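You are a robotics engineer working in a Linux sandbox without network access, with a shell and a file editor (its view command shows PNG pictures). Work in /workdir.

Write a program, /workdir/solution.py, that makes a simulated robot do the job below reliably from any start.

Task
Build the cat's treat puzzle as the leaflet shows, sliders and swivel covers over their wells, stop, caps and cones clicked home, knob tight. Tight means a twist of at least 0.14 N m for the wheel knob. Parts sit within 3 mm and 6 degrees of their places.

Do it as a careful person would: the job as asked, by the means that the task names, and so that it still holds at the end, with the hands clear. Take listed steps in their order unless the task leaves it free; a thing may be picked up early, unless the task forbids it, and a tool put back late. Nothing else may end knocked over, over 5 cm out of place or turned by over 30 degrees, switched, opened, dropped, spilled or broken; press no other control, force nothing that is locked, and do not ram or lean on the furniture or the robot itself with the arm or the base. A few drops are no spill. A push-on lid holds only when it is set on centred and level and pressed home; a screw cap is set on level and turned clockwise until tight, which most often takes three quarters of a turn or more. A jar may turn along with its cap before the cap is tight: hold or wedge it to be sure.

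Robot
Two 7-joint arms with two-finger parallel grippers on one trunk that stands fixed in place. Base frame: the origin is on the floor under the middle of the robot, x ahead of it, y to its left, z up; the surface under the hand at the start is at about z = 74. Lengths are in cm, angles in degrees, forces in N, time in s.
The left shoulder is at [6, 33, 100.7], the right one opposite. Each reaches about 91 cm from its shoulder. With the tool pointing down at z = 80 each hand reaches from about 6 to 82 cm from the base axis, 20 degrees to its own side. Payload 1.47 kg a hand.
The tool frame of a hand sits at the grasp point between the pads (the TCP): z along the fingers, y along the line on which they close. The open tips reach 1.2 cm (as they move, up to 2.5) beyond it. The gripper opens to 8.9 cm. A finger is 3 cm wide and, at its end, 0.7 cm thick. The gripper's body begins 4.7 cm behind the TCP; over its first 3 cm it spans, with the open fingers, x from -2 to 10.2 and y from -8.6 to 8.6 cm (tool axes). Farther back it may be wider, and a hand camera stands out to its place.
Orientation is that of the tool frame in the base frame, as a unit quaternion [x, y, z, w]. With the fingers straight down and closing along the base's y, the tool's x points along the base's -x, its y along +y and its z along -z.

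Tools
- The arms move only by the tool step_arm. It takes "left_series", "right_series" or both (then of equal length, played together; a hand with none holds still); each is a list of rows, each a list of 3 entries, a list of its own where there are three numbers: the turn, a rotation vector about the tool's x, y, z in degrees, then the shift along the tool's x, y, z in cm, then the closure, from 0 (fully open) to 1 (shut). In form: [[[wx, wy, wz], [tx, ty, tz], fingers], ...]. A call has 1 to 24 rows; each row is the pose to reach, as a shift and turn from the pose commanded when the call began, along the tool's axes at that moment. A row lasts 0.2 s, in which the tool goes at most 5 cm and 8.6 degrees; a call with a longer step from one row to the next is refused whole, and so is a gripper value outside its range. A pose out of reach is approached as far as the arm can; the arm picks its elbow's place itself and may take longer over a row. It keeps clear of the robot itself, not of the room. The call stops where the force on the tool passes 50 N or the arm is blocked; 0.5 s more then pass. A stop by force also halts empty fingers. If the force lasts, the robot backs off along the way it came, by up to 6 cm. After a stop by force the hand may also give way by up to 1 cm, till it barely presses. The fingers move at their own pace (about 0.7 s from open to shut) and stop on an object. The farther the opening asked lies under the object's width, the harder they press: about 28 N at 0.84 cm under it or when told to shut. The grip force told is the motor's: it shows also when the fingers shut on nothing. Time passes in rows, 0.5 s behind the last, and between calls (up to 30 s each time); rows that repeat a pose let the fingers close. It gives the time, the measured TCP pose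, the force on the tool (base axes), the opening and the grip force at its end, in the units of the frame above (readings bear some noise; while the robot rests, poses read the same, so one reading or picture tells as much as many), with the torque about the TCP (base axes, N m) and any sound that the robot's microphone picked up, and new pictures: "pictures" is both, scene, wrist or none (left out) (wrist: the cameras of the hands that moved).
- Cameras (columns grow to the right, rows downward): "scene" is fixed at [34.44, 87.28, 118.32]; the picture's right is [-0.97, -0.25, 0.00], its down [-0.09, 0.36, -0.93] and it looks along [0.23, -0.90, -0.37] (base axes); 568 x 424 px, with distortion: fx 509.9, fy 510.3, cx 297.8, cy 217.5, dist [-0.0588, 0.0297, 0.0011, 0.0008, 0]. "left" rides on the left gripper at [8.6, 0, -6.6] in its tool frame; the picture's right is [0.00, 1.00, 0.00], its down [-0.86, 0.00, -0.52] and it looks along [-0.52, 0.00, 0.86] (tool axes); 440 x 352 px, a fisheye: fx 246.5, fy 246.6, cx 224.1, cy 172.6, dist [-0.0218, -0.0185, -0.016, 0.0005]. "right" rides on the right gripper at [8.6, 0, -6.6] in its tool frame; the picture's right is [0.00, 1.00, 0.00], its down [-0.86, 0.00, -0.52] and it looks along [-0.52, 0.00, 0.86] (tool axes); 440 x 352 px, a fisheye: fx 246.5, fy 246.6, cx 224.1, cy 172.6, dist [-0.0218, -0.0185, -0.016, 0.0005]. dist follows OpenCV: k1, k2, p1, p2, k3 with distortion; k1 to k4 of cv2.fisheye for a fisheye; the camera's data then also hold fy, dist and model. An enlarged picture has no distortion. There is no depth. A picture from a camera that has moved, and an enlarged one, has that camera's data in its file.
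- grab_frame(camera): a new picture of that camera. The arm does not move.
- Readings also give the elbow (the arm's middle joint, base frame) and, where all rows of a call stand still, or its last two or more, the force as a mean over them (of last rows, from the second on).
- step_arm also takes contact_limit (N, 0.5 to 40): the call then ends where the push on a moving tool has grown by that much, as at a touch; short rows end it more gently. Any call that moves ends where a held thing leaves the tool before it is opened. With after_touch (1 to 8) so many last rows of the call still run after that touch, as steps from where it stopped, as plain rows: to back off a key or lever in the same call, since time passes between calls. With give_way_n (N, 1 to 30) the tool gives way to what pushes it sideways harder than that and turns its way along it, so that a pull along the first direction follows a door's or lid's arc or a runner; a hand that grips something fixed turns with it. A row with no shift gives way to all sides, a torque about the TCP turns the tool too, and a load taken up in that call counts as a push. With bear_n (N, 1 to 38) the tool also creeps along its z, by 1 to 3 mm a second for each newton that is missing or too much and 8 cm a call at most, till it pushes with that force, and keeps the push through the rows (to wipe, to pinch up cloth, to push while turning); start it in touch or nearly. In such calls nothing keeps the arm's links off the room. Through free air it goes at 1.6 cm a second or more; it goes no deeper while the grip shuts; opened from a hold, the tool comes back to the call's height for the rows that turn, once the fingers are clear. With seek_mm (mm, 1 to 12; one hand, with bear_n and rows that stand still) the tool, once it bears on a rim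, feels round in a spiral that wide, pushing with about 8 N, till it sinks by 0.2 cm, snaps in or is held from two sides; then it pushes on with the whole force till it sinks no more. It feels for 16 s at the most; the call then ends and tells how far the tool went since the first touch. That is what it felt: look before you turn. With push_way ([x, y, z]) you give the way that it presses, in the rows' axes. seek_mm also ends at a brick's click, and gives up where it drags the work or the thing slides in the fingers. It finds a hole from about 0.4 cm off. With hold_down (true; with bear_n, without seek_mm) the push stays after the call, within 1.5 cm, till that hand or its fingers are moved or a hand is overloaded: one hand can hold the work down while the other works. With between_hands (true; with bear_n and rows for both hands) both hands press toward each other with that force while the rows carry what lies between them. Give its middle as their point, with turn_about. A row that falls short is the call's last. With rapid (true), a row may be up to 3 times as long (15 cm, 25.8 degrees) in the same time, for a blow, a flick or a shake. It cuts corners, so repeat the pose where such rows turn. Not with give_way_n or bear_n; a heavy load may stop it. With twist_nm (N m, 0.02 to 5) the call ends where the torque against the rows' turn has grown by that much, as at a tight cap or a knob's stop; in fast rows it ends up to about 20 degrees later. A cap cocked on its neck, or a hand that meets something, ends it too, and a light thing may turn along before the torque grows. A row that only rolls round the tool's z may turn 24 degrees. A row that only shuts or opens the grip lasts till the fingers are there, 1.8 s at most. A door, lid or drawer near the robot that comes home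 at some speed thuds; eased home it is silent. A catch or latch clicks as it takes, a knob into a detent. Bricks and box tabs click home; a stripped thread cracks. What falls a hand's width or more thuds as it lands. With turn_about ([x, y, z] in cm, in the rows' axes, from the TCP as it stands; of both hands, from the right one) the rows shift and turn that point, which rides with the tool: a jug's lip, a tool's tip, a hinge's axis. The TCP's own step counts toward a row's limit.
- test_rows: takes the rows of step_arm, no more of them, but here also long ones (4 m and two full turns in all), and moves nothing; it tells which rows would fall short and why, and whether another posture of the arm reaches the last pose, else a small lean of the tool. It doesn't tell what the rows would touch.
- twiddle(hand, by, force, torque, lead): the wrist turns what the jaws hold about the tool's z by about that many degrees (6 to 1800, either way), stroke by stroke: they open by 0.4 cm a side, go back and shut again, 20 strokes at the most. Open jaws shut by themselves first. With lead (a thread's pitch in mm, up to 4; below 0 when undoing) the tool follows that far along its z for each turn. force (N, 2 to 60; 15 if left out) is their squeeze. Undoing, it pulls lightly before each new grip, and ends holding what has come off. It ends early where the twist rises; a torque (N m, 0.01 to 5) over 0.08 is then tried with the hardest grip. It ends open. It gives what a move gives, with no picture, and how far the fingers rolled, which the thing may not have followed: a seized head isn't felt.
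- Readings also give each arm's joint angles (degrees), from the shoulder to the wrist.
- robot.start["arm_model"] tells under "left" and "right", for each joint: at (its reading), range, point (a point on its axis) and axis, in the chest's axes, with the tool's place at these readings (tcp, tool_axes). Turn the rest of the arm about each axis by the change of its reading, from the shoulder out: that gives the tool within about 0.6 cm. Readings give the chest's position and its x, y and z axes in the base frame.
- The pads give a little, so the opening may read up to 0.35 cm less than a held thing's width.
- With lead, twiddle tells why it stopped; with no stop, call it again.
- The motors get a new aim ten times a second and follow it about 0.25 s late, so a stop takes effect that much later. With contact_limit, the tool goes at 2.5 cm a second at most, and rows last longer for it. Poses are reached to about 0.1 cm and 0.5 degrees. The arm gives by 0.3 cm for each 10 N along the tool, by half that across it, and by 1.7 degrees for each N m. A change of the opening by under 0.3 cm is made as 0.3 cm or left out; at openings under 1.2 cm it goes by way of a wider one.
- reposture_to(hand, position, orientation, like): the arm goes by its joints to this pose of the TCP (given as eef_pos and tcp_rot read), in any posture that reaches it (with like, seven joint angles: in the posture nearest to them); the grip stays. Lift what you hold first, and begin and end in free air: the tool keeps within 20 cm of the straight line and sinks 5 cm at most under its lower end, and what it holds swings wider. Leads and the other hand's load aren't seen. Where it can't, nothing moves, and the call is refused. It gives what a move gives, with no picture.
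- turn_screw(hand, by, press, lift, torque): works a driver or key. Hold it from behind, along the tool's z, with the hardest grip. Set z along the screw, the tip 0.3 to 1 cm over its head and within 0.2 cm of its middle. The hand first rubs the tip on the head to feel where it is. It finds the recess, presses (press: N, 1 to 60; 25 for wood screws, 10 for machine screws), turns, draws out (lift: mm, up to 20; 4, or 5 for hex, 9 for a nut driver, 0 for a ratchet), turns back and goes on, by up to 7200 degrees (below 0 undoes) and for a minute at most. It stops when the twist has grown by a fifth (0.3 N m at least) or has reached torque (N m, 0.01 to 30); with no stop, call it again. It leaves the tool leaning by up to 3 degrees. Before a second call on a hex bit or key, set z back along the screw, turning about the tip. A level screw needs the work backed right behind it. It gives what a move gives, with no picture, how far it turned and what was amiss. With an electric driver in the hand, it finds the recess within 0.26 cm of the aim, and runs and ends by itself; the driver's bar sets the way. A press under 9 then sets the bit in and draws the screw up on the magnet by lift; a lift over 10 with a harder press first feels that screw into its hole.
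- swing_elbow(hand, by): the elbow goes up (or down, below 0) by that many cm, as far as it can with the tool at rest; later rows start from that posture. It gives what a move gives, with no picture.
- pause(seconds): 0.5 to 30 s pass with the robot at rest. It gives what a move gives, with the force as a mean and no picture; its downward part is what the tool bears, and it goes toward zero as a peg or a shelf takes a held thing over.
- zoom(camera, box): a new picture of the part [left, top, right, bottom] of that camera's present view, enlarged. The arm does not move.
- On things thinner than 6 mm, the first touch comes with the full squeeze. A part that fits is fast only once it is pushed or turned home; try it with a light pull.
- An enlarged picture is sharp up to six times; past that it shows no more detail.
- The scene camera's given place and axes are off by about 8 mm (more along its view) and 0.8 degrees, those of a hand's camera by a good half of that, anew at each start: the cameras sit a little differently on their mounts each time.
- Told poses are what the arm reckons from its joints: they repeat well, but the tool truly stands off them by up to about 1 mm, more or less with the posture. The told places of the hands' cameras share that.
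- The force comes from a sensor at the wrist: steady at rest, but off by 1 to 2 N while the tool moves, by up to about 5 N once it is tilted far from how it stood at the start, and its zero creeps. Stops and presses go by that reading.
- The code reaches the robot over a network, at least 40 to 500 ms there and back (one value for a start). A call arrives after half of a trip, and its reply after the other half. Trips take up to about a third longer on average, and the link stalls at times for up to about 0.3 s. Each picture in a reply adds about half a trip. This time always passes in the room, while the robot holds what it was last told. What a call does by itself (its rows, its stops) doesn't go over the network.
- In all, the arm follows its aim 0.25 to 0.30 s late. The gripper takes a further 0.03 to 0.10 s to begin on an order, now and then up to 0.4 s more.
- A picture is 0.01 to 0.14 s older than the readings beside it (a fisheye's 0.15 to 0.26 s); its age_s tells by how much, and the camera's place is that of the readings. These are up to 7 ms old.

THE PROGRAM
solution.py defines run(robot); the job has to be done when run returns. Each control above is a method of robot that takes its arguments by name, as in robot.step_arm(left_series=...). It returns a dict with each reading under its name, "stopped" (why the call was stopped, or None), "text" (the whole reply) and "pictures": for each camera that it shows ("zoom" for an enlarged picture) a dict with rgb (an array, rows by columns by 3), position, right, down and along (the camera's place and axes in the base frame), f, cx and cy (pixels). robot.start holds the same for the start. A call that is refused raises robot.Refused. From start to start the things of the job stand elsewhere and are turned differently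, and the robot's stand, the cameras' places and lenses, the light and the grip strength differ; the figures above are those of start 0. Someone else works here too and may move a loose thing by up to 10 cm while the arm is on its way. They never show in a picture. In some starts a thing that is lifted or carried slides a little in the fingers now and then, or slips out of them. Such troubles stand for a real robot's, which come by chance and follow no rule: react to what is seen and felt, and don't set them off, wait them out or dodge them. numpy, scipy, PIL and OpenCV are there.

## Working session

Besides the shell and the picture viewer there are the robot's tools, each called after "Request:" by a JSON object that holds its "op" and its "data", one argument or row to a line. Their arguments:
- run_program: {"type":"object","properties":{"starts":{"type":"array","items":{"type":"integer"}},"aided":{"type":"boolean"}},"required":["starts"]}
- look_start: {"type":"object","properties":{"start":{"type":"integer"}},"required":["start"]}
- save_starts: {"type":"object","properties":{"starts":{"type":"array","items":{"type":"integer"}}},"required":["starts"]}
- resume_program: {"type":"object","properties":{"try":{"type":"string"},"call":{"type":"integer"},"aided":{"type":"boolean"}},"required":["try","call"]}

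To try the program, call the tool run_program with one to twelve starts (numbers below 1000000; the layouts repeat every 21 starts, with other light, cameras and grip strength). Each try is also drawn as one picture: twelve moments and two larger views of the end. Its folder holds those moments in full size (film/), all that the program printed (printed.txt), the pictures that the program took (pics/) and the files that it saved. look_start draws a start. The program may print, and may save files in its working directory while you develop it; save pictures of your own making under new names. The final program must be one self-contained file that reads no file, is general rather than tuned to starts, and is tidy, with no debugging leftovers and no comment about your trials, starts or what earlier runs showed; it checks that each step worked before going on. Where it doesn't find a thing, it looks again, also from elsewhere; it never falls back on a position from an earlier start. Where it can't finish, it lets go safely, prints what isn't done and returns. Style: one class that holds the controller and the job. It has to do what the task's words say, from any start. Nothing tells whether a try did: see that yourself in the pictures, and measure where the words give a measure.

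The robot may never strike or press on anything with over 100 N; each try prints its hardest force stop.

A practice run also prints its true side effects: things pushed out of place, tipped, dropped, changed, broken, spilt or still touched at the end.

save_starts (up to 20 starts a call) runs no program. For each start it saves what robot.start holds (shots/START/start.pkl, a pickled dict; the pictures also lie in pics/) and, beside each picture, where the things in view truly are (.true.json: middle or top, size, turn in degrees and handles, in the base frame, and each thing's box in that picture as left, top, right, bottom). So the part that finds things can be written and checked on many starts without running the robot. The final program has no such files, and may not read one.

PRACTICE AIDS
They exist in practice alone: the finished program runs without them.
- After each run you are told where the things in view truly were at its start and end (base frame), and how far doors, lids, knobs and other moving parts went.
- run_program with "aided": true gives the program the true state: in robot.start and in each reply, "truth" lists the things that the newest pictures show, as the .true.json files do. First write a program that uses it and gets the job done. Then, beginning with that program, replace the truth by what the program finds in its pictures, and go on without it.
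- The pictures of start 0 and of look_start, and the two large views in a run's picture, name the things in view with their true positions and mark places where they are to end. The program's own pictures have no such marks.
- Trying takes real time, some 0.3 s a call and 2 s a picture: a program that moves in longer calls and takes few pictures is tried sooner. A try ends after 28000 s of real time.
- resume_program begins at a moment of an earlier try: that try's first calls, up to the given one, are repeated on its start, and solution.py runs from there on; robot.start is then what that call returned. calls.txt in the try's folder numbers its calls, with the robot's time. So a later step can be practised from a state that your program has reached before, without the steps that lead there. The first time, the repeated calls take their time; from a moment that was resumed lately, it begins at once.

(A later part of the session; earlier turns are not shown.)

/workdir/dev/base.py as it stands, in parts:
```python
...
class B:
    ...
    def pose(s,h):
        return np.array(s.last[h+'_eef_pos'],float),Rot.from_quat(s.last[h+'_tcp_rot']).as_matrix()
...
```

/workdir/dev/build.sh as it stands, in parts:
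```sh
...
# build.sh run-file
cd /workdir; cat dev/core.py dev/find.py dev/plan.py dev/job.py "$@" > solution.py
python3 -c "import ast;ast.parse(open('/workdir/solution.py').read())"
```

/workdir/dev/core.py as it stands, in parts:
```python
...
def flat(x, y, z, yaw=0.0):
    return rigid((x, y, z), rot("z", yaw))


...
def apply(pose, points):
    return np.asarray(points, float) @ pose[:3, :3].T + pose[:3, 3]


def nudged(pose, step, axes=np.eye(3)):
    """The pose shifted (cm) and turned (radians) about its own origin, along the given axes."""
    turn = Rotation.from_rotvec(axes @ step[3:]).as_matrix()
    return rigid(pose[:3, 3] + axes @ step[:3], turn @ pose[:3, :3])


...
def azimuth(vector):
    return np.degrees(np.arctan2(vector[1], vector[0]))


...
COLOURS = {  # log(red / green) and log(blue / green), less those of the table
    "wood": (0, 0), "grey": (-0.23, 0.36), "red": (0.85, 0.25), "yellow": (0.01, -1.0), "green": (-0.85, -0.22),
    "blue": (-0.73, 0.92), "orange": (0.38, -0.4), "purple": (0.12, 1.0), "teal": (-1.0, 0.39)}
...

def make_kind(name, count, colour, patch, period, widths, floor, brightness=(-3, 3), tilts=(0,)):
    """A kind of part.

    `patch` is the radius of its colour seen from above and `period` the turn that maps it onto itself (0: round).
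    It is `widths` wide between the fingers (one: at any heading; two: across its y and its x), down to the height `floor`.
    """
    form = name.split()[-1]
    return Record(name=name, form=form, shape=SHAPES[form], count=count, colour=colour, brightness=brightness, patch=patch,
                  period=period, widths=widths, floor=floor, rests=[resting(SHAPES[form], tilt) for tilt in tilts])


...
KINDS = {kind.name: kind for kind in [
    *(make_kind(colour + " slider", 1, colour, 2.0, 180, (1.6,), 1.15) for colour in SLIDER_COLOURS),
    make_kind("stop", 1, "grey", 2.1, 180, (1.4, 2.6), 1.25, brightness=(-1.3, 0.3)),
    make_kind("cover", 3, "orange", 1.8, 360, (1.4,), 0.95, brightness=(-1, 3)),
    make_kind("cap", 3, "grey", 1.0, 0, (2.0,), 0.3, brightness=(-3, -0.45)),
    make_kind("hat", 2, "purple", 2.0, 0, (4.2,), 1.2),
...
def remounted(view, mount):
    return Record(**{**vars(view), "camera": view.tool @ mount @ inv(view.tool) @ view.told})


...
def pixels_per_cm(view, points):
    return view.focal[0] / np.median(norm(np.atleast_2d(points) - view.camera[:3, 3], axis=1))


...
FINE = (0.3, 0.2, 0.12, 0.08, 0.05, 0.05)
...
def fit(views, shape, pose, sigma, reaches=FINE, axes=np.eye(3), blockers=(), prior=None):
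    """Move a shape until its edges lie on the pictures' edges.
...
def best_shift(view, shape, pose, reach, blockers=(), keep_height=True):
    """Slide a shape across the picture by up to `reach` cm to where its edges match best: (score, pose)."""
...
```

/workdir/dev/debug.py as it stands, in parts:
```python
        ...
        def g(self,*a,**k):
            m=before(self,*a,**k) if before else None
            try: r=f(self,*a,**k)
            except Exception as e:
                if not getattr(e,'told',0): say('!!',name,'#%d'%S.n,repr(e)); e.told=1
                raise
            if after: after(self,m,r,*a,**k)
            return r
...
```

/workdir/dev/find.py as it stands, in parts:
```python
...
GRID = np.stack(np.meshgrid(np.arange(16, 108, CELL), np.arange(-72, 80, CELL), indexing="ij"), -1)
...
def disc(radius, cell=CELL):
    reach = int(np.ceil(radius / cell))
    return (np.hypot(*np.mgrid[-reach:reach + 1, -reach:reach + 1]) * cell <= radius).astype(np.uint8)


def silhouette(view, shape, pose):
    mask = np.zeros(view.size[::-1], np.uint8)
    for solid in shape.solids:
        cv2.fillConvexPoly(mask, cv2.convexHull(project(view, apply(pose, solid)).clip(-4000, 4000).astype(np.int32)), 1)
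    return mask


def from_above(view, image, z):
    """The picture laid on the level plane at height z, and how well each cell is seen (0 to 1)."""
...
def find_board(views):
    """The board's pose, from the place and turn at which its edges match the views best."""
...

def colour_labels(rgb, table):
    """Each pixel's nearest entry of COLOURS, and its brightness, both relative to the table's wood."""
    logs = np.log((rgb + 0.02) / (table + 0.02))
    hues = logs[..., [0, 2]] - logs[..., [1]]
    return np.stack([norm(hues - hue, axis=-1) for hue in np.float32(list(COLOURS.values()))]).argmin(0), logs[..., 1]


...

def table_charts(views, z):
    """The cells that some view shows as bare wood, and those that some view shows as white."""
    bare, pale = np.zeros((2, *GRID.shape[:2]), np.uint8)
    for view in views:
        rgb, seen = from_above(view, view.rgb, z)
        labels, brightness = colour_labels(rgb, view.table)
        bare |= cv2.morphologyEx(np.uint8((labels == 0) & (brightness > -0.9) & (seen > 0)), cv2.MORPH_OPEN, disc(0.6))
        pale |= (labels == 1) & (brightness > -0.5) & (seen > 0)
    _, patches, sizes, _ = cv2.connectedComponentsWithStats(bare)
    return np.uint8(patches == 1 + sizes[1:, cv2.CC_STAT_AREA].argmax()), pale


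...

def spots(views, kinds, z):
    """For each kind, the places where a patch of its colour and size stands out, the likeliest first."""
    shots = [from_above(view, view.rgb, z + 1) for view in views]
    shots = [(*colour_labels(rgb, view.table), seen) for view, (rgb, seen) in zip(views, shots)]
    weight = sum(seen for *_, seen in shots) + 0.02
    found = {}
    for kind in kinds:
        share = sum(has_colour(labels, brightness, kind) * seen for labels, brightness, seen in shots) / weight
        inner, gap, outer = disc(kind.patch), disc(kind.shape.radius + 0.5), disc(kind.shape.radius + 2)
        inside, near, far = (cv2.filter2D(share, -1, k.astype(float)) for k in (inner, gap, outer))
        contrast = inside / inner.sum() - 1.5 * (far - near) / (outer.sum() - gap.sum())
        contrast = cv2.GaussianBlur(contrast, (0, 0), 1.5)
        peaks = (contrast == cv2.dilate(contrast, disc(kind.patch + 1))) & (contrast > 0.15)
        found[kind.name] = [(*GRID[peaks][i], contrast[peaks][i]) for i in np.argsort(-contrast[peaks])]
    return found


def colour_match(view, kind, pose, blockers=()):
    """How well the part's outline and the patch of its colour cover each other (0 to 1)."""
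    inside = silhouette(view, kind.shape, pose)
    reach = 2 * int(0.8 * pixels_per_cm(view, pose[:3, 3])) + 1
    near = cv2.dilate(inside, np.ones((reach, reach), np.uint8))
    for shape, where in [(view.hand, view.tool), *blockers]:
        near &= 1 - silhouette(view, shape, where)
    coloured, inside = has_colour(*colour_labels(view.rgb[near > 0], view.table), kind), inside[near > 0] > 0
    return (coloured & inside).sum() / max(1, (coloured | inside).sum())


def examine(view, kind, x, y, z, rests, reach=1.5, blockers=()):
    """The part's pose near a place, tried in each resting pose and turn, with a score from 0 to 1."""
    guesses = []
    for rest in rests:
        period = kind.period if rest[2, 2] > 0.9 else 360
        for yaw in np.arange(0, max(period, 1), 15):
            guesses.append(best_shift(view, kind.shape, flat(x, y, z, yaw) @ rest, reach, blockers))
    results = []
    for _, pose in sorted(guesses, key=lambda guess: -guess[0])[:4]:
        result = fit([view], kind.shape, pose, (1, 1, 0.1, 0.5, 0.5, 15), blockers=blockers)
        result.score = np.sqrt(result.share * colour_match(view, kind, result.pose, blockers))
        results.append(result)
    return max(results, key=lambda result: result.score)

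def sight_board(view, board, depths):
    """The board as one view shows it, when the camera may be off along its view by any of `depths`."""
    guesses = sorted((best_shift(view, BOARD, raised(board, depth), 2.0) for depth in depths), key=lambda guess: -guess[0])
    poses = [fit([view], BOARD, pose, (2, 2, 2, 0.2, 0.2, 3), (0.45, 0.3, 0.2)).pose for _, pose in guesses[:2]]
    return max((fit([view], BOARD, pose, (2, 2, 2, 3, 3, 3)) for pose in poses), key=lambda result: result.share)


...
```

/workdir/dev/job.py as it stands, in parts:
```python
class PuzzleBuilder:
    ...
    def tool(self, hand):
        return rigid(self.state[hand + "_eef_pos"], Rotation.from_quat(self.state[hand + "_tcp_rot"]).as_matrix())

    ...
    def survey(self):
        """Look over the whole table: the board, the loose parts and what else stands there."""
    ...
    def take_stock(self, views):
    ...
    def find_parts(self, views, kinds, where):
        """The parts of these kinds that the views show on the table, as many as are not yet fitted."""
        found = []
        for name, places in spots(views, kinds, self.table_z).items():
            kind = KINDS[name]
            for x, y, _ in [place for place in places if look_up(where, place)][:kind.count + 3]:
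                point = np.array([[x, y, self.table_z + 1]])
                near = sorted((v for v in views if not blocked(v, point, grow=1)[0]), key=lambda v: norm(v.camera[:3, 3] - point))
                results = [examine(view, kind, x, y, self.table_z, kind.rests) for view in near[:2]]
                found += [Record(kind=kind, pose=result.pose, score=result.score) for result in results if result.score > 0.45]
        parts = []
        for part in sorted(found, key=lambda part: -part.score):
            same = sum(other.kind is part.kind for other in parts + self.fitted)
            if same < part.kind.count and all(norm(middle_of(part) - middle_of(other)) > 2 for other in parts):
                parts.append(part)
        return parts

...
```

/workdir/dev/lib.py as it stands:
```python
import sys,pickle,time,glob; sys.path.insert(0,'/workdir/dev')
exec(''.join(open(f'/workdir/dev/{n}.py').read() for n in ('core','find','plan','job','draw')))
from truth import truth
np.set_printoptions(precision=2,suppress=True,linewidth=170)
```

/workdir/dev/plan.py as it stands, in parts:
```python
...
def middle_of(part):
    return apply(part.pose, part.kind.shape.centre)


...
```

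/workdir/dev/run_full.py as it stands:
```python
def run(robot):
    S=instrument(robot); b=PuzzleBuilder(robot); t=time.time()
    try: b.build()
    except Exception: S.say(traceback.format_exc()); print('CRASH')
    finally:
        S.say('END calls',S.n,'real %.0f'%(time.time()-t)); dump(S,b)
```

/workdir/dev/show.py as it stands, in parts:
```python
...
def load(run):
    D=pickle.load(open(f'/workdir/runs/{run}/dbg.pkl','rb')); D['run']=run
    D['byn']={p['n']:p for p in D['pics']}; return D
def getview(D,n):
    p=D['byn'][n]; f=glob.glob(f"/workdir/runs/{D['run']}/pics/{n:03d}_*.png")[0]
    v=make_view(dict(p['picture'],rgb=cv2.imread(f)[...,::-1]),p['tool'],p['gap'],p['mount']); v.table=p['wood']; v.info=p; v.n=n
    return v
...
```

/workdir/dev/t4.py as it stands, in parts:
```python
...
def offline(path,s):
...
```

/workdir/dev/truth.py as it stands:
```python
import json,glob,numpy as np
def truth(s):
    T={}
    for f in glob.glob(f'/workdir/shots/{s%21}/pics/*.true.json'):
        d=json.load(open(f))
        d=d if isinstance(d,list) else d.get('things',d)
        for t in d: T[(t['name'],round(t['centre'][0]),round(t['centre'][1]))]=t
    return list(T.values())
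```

View /workdir/v/a.png

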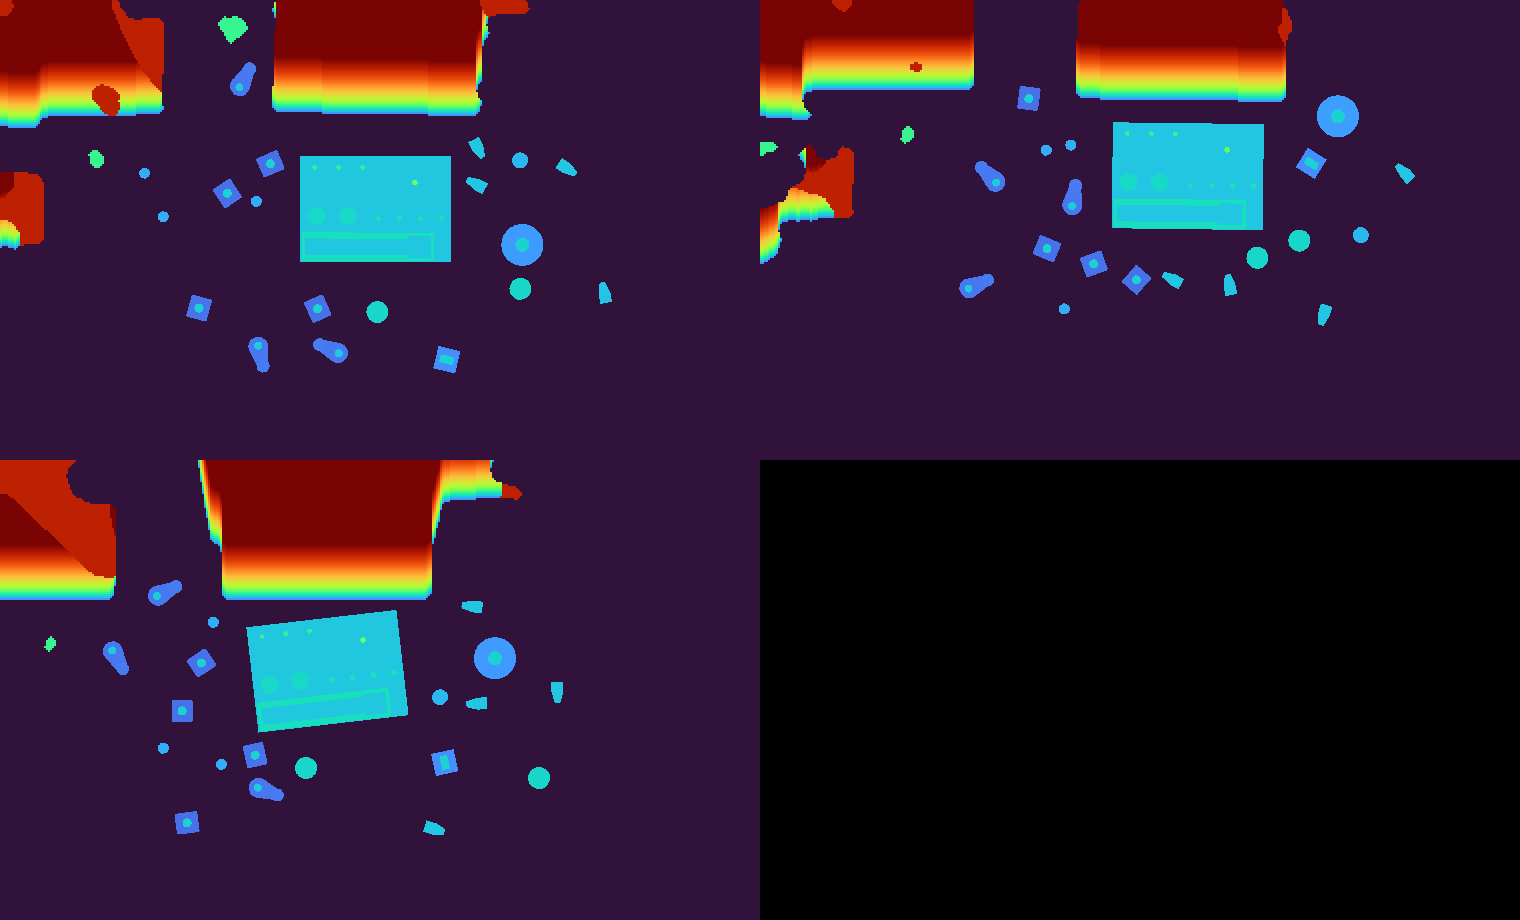

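```bash
cd /workdir && ls runs/008_start0/pics | grep png | tr '\n' ' ' | cut -c1-900; ls runs/008_start0/pics | wc -l; du -sh runs/008_start0; python3 -c "
import pickle;D=pickle.load(open('runs/008_start0/dbg.pkl','rb'));print([p['n'] for p in D['pics']][:40],len(D['pics']))"
```

```text
000_left.png 000_right.png 000_scene.png 005_left.png 007_left.png 010_left.png 012_left.png 016_right.png 018_right.png 021_right.png 023_right.png 030_right.png 032_right.png 035_right.png 037_right.png 046_left.png 048_left.png 051_left.png 053_left.png 056_zoom.png 063_zoom.png 064_left.png 067_zoom.png 068_left.png 070_zoom.png 071_left.png 073_zoom.png 074_left.png 076_zoom.png 077_left.png 082_zoom.png 083_left.png 085_zoom.png 087_left.png 089_zoom.png 090_left.png 092_zoom.png 093_left.png 095_zoom.png 096_left.png 101_zoom.png 102_left.png 104_zoom.png 112_zoom.png 113_left.png 115_zoom.png 116_left.png 118_zoom.png 119_left.png 121_zoom.png 122_left.png 124_zoom.png 125_left.png 130_zoom.png 131_left.png 133_zoom.png 134_left.png 136_zoom.png 137_left.png 140_zoom.png 141_left.png 143_zoom.png 144_left.png 148_zoom.png 149_left.png 152_zoom.png 159_zoom.png 160_left.png 162_zo
468
57M	runs/008_start0
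[4, 6, 8, 10, 13, 15, 17, 19, 24, 26, 28, 30, 36, 38, 40, 42, 44, 50, 51, 53, 54, 56, 57, 59, 60, 62, 63, 67, 68, 70, 71, 73, 74, 76, 77, 79, 80, 84, 85, 87] 231
```

```bash
cd /workdir && python3 - <<'E'
s=open('dev/show.py').read()
s=s.replace("D['byn']={p['n']:p for p in D['pics']}; return D","""fs=sorted((f for f in glob.glob(f'/workdir/runs/{run}/pics/*.png') if '/000_' not in f),key=lambda f:int(f.split('/')[-1].split('_')[0]))
    for p,f in zip(D['pics'][::-1],fs[::-1]): p['file']=f
    D['byn']={p['n']:p for p in D['pics']}; return D""")
s=s.replace("""f=glob.glob(f"/workdir/runs/{D['run']}/pics/{n:03d}_*.png")[0]""","f=p['file']")
open('dev/show.py','w').write(s)
E
python3 dev/show.py 008_start0 3 1.15 44 50 53 67 84 87
```

```text
(no output)
```

View /workdir/v/a.png

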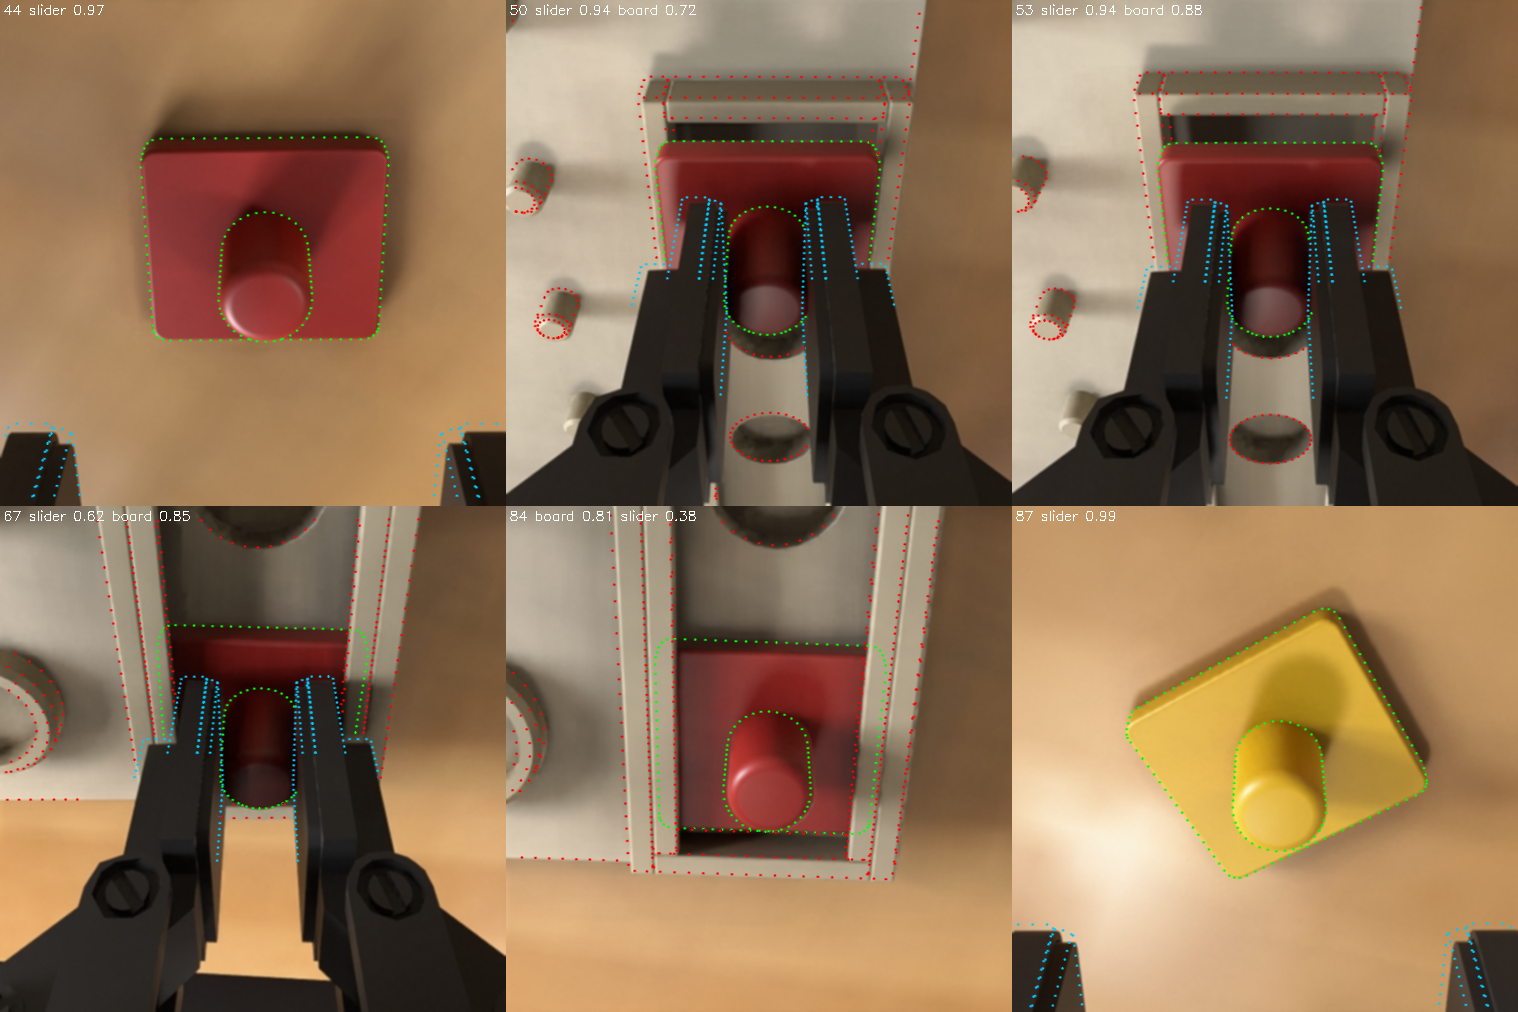

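```bash
cd /workdir && cat > dev/t5.py <<'E'
exec(open('dev/show.py').read().split("if __name__")[0])
D=load('008_start0')
for n in (24,26,36,38,50,51,53,54,56,57,59,60,62,63):
    v=getview(D,n); c=inv(v.tool)@v.told
    print(n,'zoom' if v.fisheye is None else 'wide',c[:3,3].round(3),np.round(c[:3,0]*1000,1),'tool',v.tool[:3,3],v.info['picture'].get('age_s'))
print(D['byn'][50]['picture']); print(D['byn'][51]['picture'])
E
python3 dev/t5.py; python3 dev/show.py 008_start0 4 0.9 244 251 263 269 301 326 338 341
```

```text
24 wide [ 8.56 -0.06 -6.64] [   1.4 1000.     1. ] tool [42.68  2.57 92.55] 0.206
26 wide [ 8.64 -0.06 -6.57] [   2.1 1000.     1.2] tool [45.67 -1.29 91.37] 0.212
36 wide [ 8.61  0.01 -6.65] [   1.5 1000.     1.8] tool [48.18  4.38 92.51] 0.24
38 wide [ 8.65 -0.04 -6.66] [  -0.3 1000.     2.6] tool [44.95  0.74 91.46] 0.254
50 zoom [ 8.65 -0.01 -6.68] [   0.5 1000.    -0.5] tool [55.87 -6.42 81.51] 0.246
51 wide [ 8.66 -0.01 -6.68] [   0.4 1000.    -0.5] tool [55.87 -6.42 81.51] 0.256
53 zoom [ 8.63 -0.06 -6.63] [   0.5 1000.    -0. ] tool [55.63 -6.59 81.36] 0.248
54 wide [ 8.63 -0.05 -6.63] [   0.5 1000.    -0.1] tool [55.63 -6.59 81.36] 0.249
56 zoom [ 8.63 -0.   -6.62] [   0.5 1000.     0.5] tool [55.55 -6.63 81.4 ] 0.245
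57 wide [ 8.64 -0.   -6.61] [   0.  1000.     0.8] tool [55.55 -6.63 81.4 ] 0.245
59 zoom [ 8.67 -0.07 -6.67] [   1.4 1000.    -0.2] tool [55.65 -6.65 81.35] 0.251
60 wide [ 8.67 -0.07 -6.68] [   1.5 1000.    -0.2] tool [55.65 -6.65 81.35] 0.251
62 zoom [ 8.64 -0.06 -6.64] [   2.3 1000.    -0.1] tool [55.67 -6.65 81.35] 0.247
63 wide [ 8.64 -0.06 -6.64] [   2.3 1000.    -0.1] tool [55.67 -6.65 81.35] 0.247
{'position': array([64.48, -5.26, 88.14]), 'right': array([ 0.13, -0.99,  0.  ]), 'down': array([-0.85, -0.11,  0.52]), 'along': array([-0.51, -0.07, -0.85]), 'f': 562.2, 'cx': 224.4, 'cy': 114.6, 'age_s': 0.246}
{'position': array([64.49, -5.26, 88.14]), 'right': array([ 0.13, -0.99,  0.  ]), 'down': array([-0.85, -0.11,  0.52]), 'along': array([-0.51, -0.07, -0.85]), 'f': 246.5, 'cx': 224.1, 'cy': 172.6, 'fy': 246.6, 'dist': array([-0.02, -0.02, -0.02,  0.  ]), 'model': 'fisheye', 'age_s': 0.256}
```

View /workdir/v/a.png

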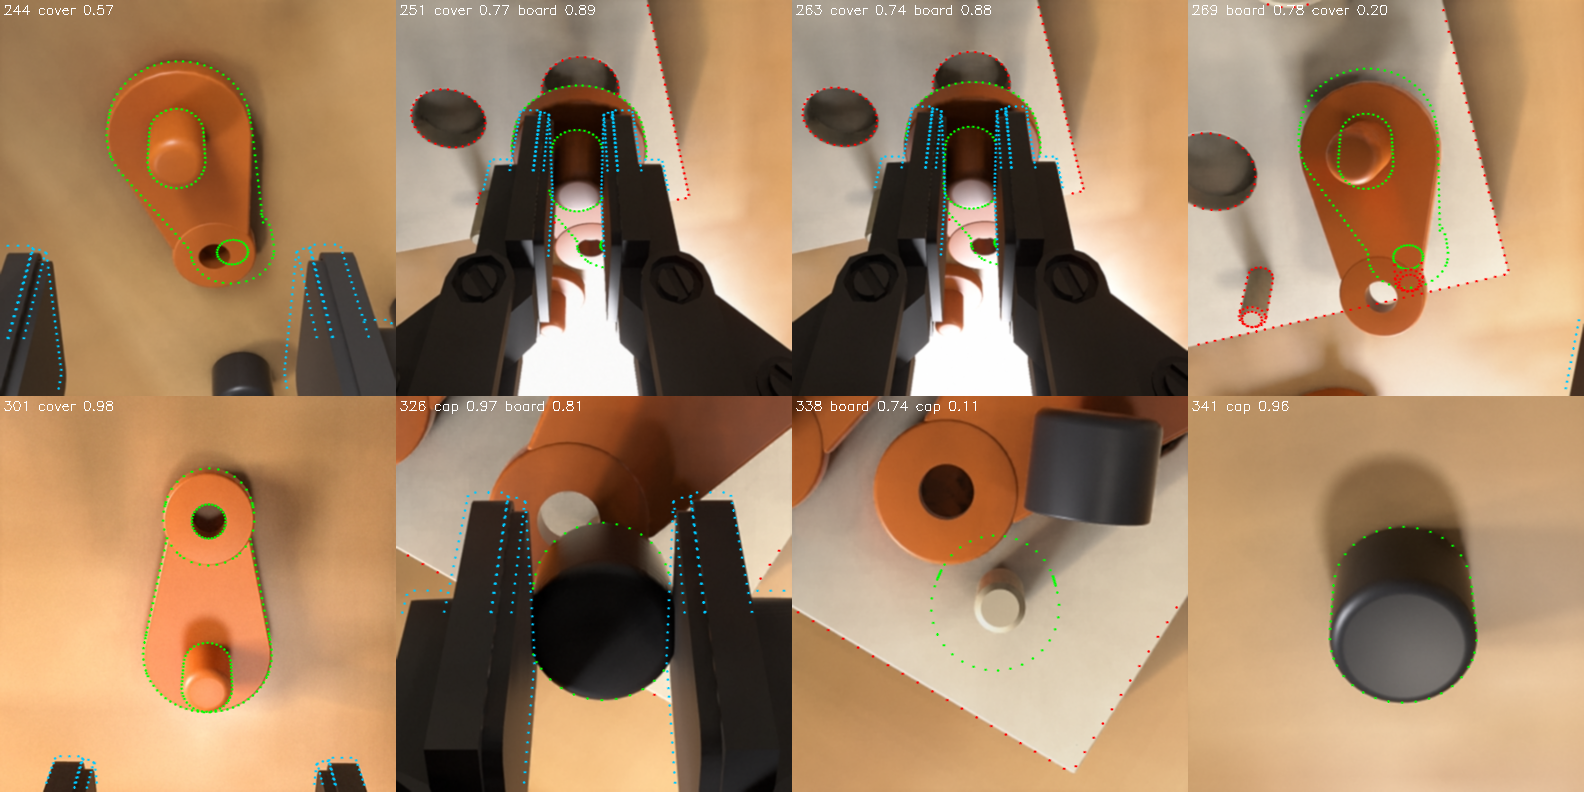

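```bash
cd /workdir && sed -n '/== cover #240/,/CHECK cover/p;/== cap #304/,/CHECK cap/p' runs/008_start0/log.txt | grep "held\|board" | head -22; python3 - <<'E'
exec(open('dev/lib.py').read())
for s in (0,1,2,5,9,14,20):
    st=pickle.load(open(f'shots/{s}/start.pkl','rb')); b=PuzzleBuilder(Record(start=st))
    print(s,[ (inv(l.tool)@l.told)[:3,3] for l in b.lens.values()],b.lens['left'].focal,b.shoulder['left'])
E
```

```text
 held #251 [-0.12 0.00 0.03][0.3 -0.4 -1.4]
 board #252 [-0.04 0.01 0.06][0.0 -0.1 0.1] z 76.24
 held #254 [-0.03 0.02 0.02][0.2 -0.4 -0.1]
 board #255 [-0.00 0.00 0.01][0.0 -0.0 0.0] z 76.25
 held #257 [-0.01 0.03 0.02][0.1 -0.1 -0.0]
 board #258 [-0.02 0.00 0.01][-0.0 0.0 0.0] z 76.26
 held #260 [-0.04 -0.02 0.03][0.1 0.4 0.1]
 board #261 [0.02 0.01 -0.03][0.0 0.0 0.0] z 76.23
 held #263 [0.02 -0.01 0.01][0.2 0.4 -0.0]
 board #264 [-0.01 -0.01 0.00][0.0 -0.0 -0.0] z 76.23
 board #270 [0.03 0.02 0.03][-0.1 -0.0 0.1] z 76.26
 held #314 [-0.02 0.05 0.03][0.2 -0.6 0.8]
 board #315 [-0.01 -0.00 0.02][-0.0 0.0 0.0] z 76.24
 held #317 [-0.01 -0.01 0.02][0.1 -0.5 0.3]
 board #318 [-0.01 -0.03 -0.01][0.0 -0.0 0.0] z 76.23
 held #320 [0.00 -0.03 0.00][0.0 -0.1 0.1]
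 board #321 [0.02 0.02 0.00][0.0 -0.0 0.0] z 76.23
 held #323 [-0.01 0.00 -0.01][0.1 0.0 0.2]
 board #324 [-0.02 0.01 -0.00][-0.0 0.0 -0.0] z 76.23
 held #326 [0.02 0.01 0.01][0.0 -0.3 0.1]
 board #327 [0.01 -0.01 -0.02][0.0 -0.0 0.0] z 76.22
 board #339 [0.01 -0.01 0.00][-0.0 -0.0 0.0] z 76.22
0 [array([ 8.64,  0.03, -6.64]), array([ 8.68,  0.08, -6.61])] [246.5 246.6] [  6.02  33.   100.7 ]
1 [array([ 8.6 ,  0.01, -6.62]), array([ 8.58,  0.1 , -6.59])] [246.5 246.6] [  5.99  33.   100.69]
2 [array([ 8.68, -0.06, -6.65]), array([ 8.63, -0.07, -6.57])] [246.5 246.6] [  5.99  32.98 100.71]
5 [array([ 8.59, -0.01, -6.66]), array([ 8.54,  0.04, -6.58])] [246.5 246.6] [  6.    33.01 100.7 ]
9 [array([ 8.59,  0.04, -6.65]), array([ 8.63,  0.05, -6.59])] [246.5 246.6] [  6.01  32.99 100.71]
14 [array([ 8.68,  0.04, -6.66]), array([ 8.72,  0.05, -6.59])] [246.5 246.6] [  6.    33.01 100.7 ]
20 [array([ 8.59,  0.  , -6.65]), array([ 8.59,  0.01, -6.58])] [246.5 246.6] [  5.99  33.   100.71]
```

```bash
cd /workdir
python3 - <<'E'
s=open('dev/find.py').read()
a=s.index('def colour_labels'); b=s.index('def table_charts')
s=s[:a]+'''def tint(rgb, table):
    """log(red / green), log(blue / green) and log(green) of colours, less those of the table."""
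    logs = np.log((rgb + 0.02) / (table + 0.02))
    return logs[..., [0, 2, 1]] - logs[..., [1]] * [1, 1, 0]


def colour_of(tints, names=tuple(COLOURS)):
    """The index of the nearest of the named colours."""
    return np.stack([norm(tints[..., :2] - COLOURS[name], axis=-1) for name in names]).argmin(0)


'''+s[b:]
s=s.replace('''        labels, brightness = colour_labels(rgb, view.table)
        bare |=''','''        tints = tint(rgb, view.table)
        labels, brightness = colour_of(tints), tints[..., 2]
        bare |=''')
a=s.index('def spots'); b=s.index('def sight_board')
s=s[:a]+'''def spots(views, kinds, z):
    """For each kind, the places where a patch of its colour and size stands out, the likeliest first."""
    shares, weight = dict.fromkeys([*COLOURS, "black"], 0), 0.02
    for view in views:
        rgb, seen = from_above(view, view.rgb, z + 1)
        tints = tint(rgb, view.table)
        labels, level = colour_of(tints), np.uint8((tints[..., 2] * 50 + 180).clip(0, 255))
        for index, name in enumerate(COLOURS):
            shares[name] += seen * (labels == index)
        shares["black"] += seen * (labels <= 1) * ((cv2.medianBlur(level, 15) - np.float32(level)) / 20 - 0.5).clip(0, 1)
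        weight += seen
    found = {}
    for kind in kinds:
        inner, gap, outer = disc(kind.patch), disc(kind.shape.radius + 0.5), disc(kind.shape.radius + 2)
        inside, near, far = (cv2.filter2D(shares[kind.colour] / weight, -1, k.astype(float)) for k in (inner, gap, outer))
        contrast = cv2.GaussianBlur(inside / inner.sum() - 1.5 * (far - near) / (outer.sum() - gap.sum()), (0, 0), 1.5)
        peaks = (contrast == cv2.dilate(contrast, disc(kind.patch + 1))) & (contrast > 0.12)
        found[kind.name] = GRID[peaks][np.argsort(-contrast[peaks])]
    return found


def colour_match(view, kind, pose, blockers=()):
    """How well the part's outline holds one patch of the part's colour (0 to 1)."""
    inside = silhouette(view, kind.shape, pose)
    reach = 2 * int(0.8 * pixels_per_cm(view, pose[:3, 3])) + 1
    near = cv2.dilate(inside, np.ones((reach, reach), np.uint8))
    for shape, where in [(view.hand, view.tool), *blockers]:
        near &= 1 - silhouette(view, shape, where)
    tints, inside = tint(view.rgb[near > 0], view.table), inside[near > 0] > 0
    if min(inside.sum(), (~inside).sum()) < 10:
        return 0.0
    own, ground = np.median(tints[inside], axis=0), np.median(tints[~inside], axis=0)
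    names = tuple(COLOURS)[1:]
    if names[colour_of(own, names)] != kind.colour.replace("black", "grey") or kind.colour == "black" and own[2] > ground[2] - 0.3:
        return 0.0
    scale = [1, 1, 1 if kind.colour == "black" else 0.2]
    patch = norm((tints - own) * scale, axis=1) < norm((tints - ground) * scale, axis=1)
    return (patch & inside).sum() / (patch | inside).sum()


def refit(view, shape, pose, sigma, turns, axes=np.eye(3), blockers=(), enough=0.88):
    """Fit a shape from where it is expected; if its edges are not all there, also from these turns and from shifted places."""
    best = fit([view], shape, pose, sigma, axes=axes, blockers=blockers)
    for turn in [] if best.share > enough else [(0, 0, 0), *turns]:
        start = nudged(pose, np.r_[0, 0, 0, np.radians(turn)], axes)
        _, start = best_shift(view, shape, start, 2.5 * max(sigma[:3]), blockers, keep_height=sigma[2] < 0.5 * sigma[0])
        result = fit([view], shape, start, sigma, axes=axes, blockers=blockers)
        best = result if result.share > best.share + 0.03 else best
    return best


def examine(view, kind, x, y, z, rests, reach=1.5, blockers=()):
    """The part's pose near a place, tried in each resting pose and turn, with a score from 0 to 1."""
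    guesses = []
    for rest in rests:
        period = kind.period if rest[2, 2] > 0.99 else 360
        for yaw in np.arange(0, max(period, 1), 12):
            guesses.append(best_shift(view, kind.shape, flat(x, y, z, yaw) @ rest, reach, blockers))
    sigma = (0.4, 0.4, 0.08, 0.5, 0.5, 15)
    results = [fit([view], kind.shape, pose, sigma, (0.5, *FINE), blockers=blockers) for _, pose in sorted(guesses, key=lambda g: -g[0])[:4]]
    best = max(results, key=lambda result: result.share * (0.1 + colour_match(view, kind, result.pose, blockers)))
    best = refit(view, kind.shape, best.pose, sigma, [(0, 0, -6), (0, 0, 6)], blockers=blockers)
    best.score = np.sqrt(best.share * colour_match(view, kind, best.pose, blockers))
    return best


'''+s[b:]
open('dev/find.py','w').write(s)
c=open('dev/core.py').read()
c=c.replace(", brightness=(-3, 3), tilts",", tilts").replace(" brightness=brightness,","").replace(", brightness=(-1.3, 0.3)","").replace(", brightness=(-1, 3)","").replace(", brightness=(-3, -0.45)","").replace('make_kind("cap", 3, "grey"','make_kind("cap", 3, "black"')
open('dev/core.py','w').write(c)
j=open('dev/job.py').read()
j=j.replace("for x, y, _ in [place for place in places","for x, y in [place for place in places")
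open('dev/job.py','w').write(j)
E
cat > dev/t6.py <<'E'
exec(open('dev/show.py').read().split("if __name__")[0])
D=load('008_start0')
for n,k in ((44,'red slider'),(87,'yellow slider'),(244,'cover'),(272,'cover'),(301,'cover'),(308,'cap'),(341,'cap'),(346,'cap'),(427,'cone'),(451,'cone'),(209,'stop'),(373,'hat')):
    v=getview(D,n); K=KINDS[k]; c=v.camera
    ray=c[:3,:3]@np.r_[(v.size/2-v.middle)/v.focal,1]; p=c[:3,3]+ray*(75-c[2,3])/ray[2]
    t=time.time(); r=examine(v,K,p[0],p[1],74.01,K.rests); print(n,k,'share %.2f score %.2f'%(r.share,r.score),apply(r.pose,K.shape.centre),azimuth(r.pose[:3,0]).round(1),'%.1fs'%(time.time()-t))
exec(open('dev/t4.py').read().split("if __name__")[0].split('\n',1)[1])
def cands(b,W):
    out=[]
    oe=examine
    def ex(view,kind,*a,**k):
        r=oe(view,kind,*a,**k); out.append((kind.name,apply(r.pose,kind.shape.centre),r.score,r.share)); return r
    globals()['examine']=ex
    t=time.time(); b.take_stock(W); globals()['examine']=oe
    print(len(b.loose),'%.1fs'%(time.time()-t),' '.join('%s%.2f'%(p.kind.name[:3],p.score) for p in b.loose))
    print('   others',' '.join('%s(%.0f,%.0f)%.2f'%(k[:3],*p[:2],s) for k,p,s,sh in out if s>.3 and not any(q.kind.name==k and norm(middle_of(q)-p)<2 for q in b.loose)))
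for s in (27,28,36): cands(*offline(f'runs/007_start{s}/survey.pkl',s))
b=PuzzleBuilder(Record(start=pickle.load(open('shots/0/start.pkl','rb')))); W=[]
for p in D['pics'][:8]:
    v=remounted(getview(D,p['n']),D['mount'][p['hand']]); v.table=[q for q in D['pics'] if q['hand']==p['hand']][-1]['wood']; W.append(v)
b.board=find_board(W); cands(b,W)
E
python3 dev/t6.py
```

```text
44 red slider share 0.96 score 0.96 [44.58 27.18 75.32] 121.3 0.2s
87 yellow slider share 0.99 score 0.00 [68.09 13.72 75.36] 49.5 0.1s
244 cover share 0.97 score 0.97 [68.94 38.56 75.18] 172.1 0.2s
272 cover share 0.97 score 0.96 [74.86 19.22 75.31] -4.0 0.2s
301 cover share 0.97 score 0.93 [38.65 16.57 75.23] -89.6 0.2s
308 cap share 0.98 score 0.81 [83.14 28.8  74.77] -0.9 0.0s
341 cap share 0.94 score 0.89 [67.42 30.66 74.81] -1.1 0.0s
346 cap share 0.96 score 0.94 [73.64 31.24 74.86] -0.8 0.0s
427 cone share 1.00 score 0.98 [ 72.87 -44.36  75.23] 86.2 0.2s
451 cone share 1.00 score 0.94 [ 52.04 -16.04  76.05] 0.2 0.2s
209 stop share 0.96 score 0.98 [ 67.38 -13.04  75.32] 93.0 0.1s
373 hat share 0.99 score 0.98 [ 43.52 -20.21  75.37] -0.1 0.1s
19 5.5s hat0.95 con0.94 hat0.93 kno0.91 con0.91 con0.91 whe0.89 cov0.89 con0.89 cov0.88 sto0.88 gre0.88 cov0.88 yel0.84 blu0.84 red0.82 cap0.78 cap0.72 cap0.70
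   others sto(61,-23)0.57 sto(61,-24)0.55 sto(107,-46)0.46 sto(87,-15)0.52 sto(87,-13)0.57 cov(76,59)0.56 cov(76,60)0.65 cov(103,-26)0.40 cov(75,26)0.51 cap(38,-51)0.42 cap(39,-51)0.41 cap(60,71)0.47 whe(35,-11)0.35 whe(88,-14)0.38 whe(89,-14)0.55 kno(69,34)0.67 kno(68,34)0.64
19 6.0s hat0.95 whe0.92 hat0.91 con0.91 con0.91 con0.90 con0.89 sto0.89 kno0.87 cov0.84 red0.83 yel0.82 cov0.81 cov0.81 gre0.81 blu0.80 cap0.73 cap0.72 cap0.65
   others red(70,71)0.38 red(71,71)0.49 sto(86,-37)0.54 sto(86,-37)0.51 sto(68,66)0.56 sto(66,68)0.59 sto(45,-33)0.40 sto(46,-33)0.47 cov(81,49)0.57 cov(81,49)0.60 cap(98,-61)0.46 cap(77,61)0.38 whe(74,-30)0.35 whe(66,66)0.37 whe(68,65)0.37 kno(53,4)0.58 kno(53,5)0.47 kno(70,70)0.45 kno(68,72)0.50
19 5.5s hat0.95 hat0.94 kno0.92 sto0.92 con0.91 con0.91 con0.91 red0.89 whe0.88 con0.88 cov0.87 cov0.87 yel0.83 blu0.82 cov0.79 gre0.77 cap0.70 cap0.69 cap0.69
   others sto(68,-19)0.43 sto(70,-20)0.58 sto(14,36)0.41 sto(14,29)0.35 cov(71,69)0.61 cap(18,-24)0.51 whe(16,30)0.36 whe(14,36)0.53 whe(48,-11)0.33 kno(57,44)0.59 kno(57,44)0.50
18 6.3s whe0.97 hat0.96 con0.93 hat0.92 kno0.91 sto0.91 blu0.90 cov0.89 con0.88 con0.88 yel0.87 cov0.86 cov0.84 gre0.82 cap0.81 red0.80 cap0.75 cap0.75
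   others red(60,71)0.49 sto(51,-30)0.53 sto(49,-33)0.50 sto(14,38)0.47 sto(14,37)0.47 cov(71,49)0.63 cov(71,49)0.58 cov(101,-33)0.35 cov(101,-38)0.35 whe(16,30)0.36 whe(16,30)0.46 whe(69,-15)0.36 kno(44,27)0.60 kno(59,70)0.56 kno(57,71)0.63
```

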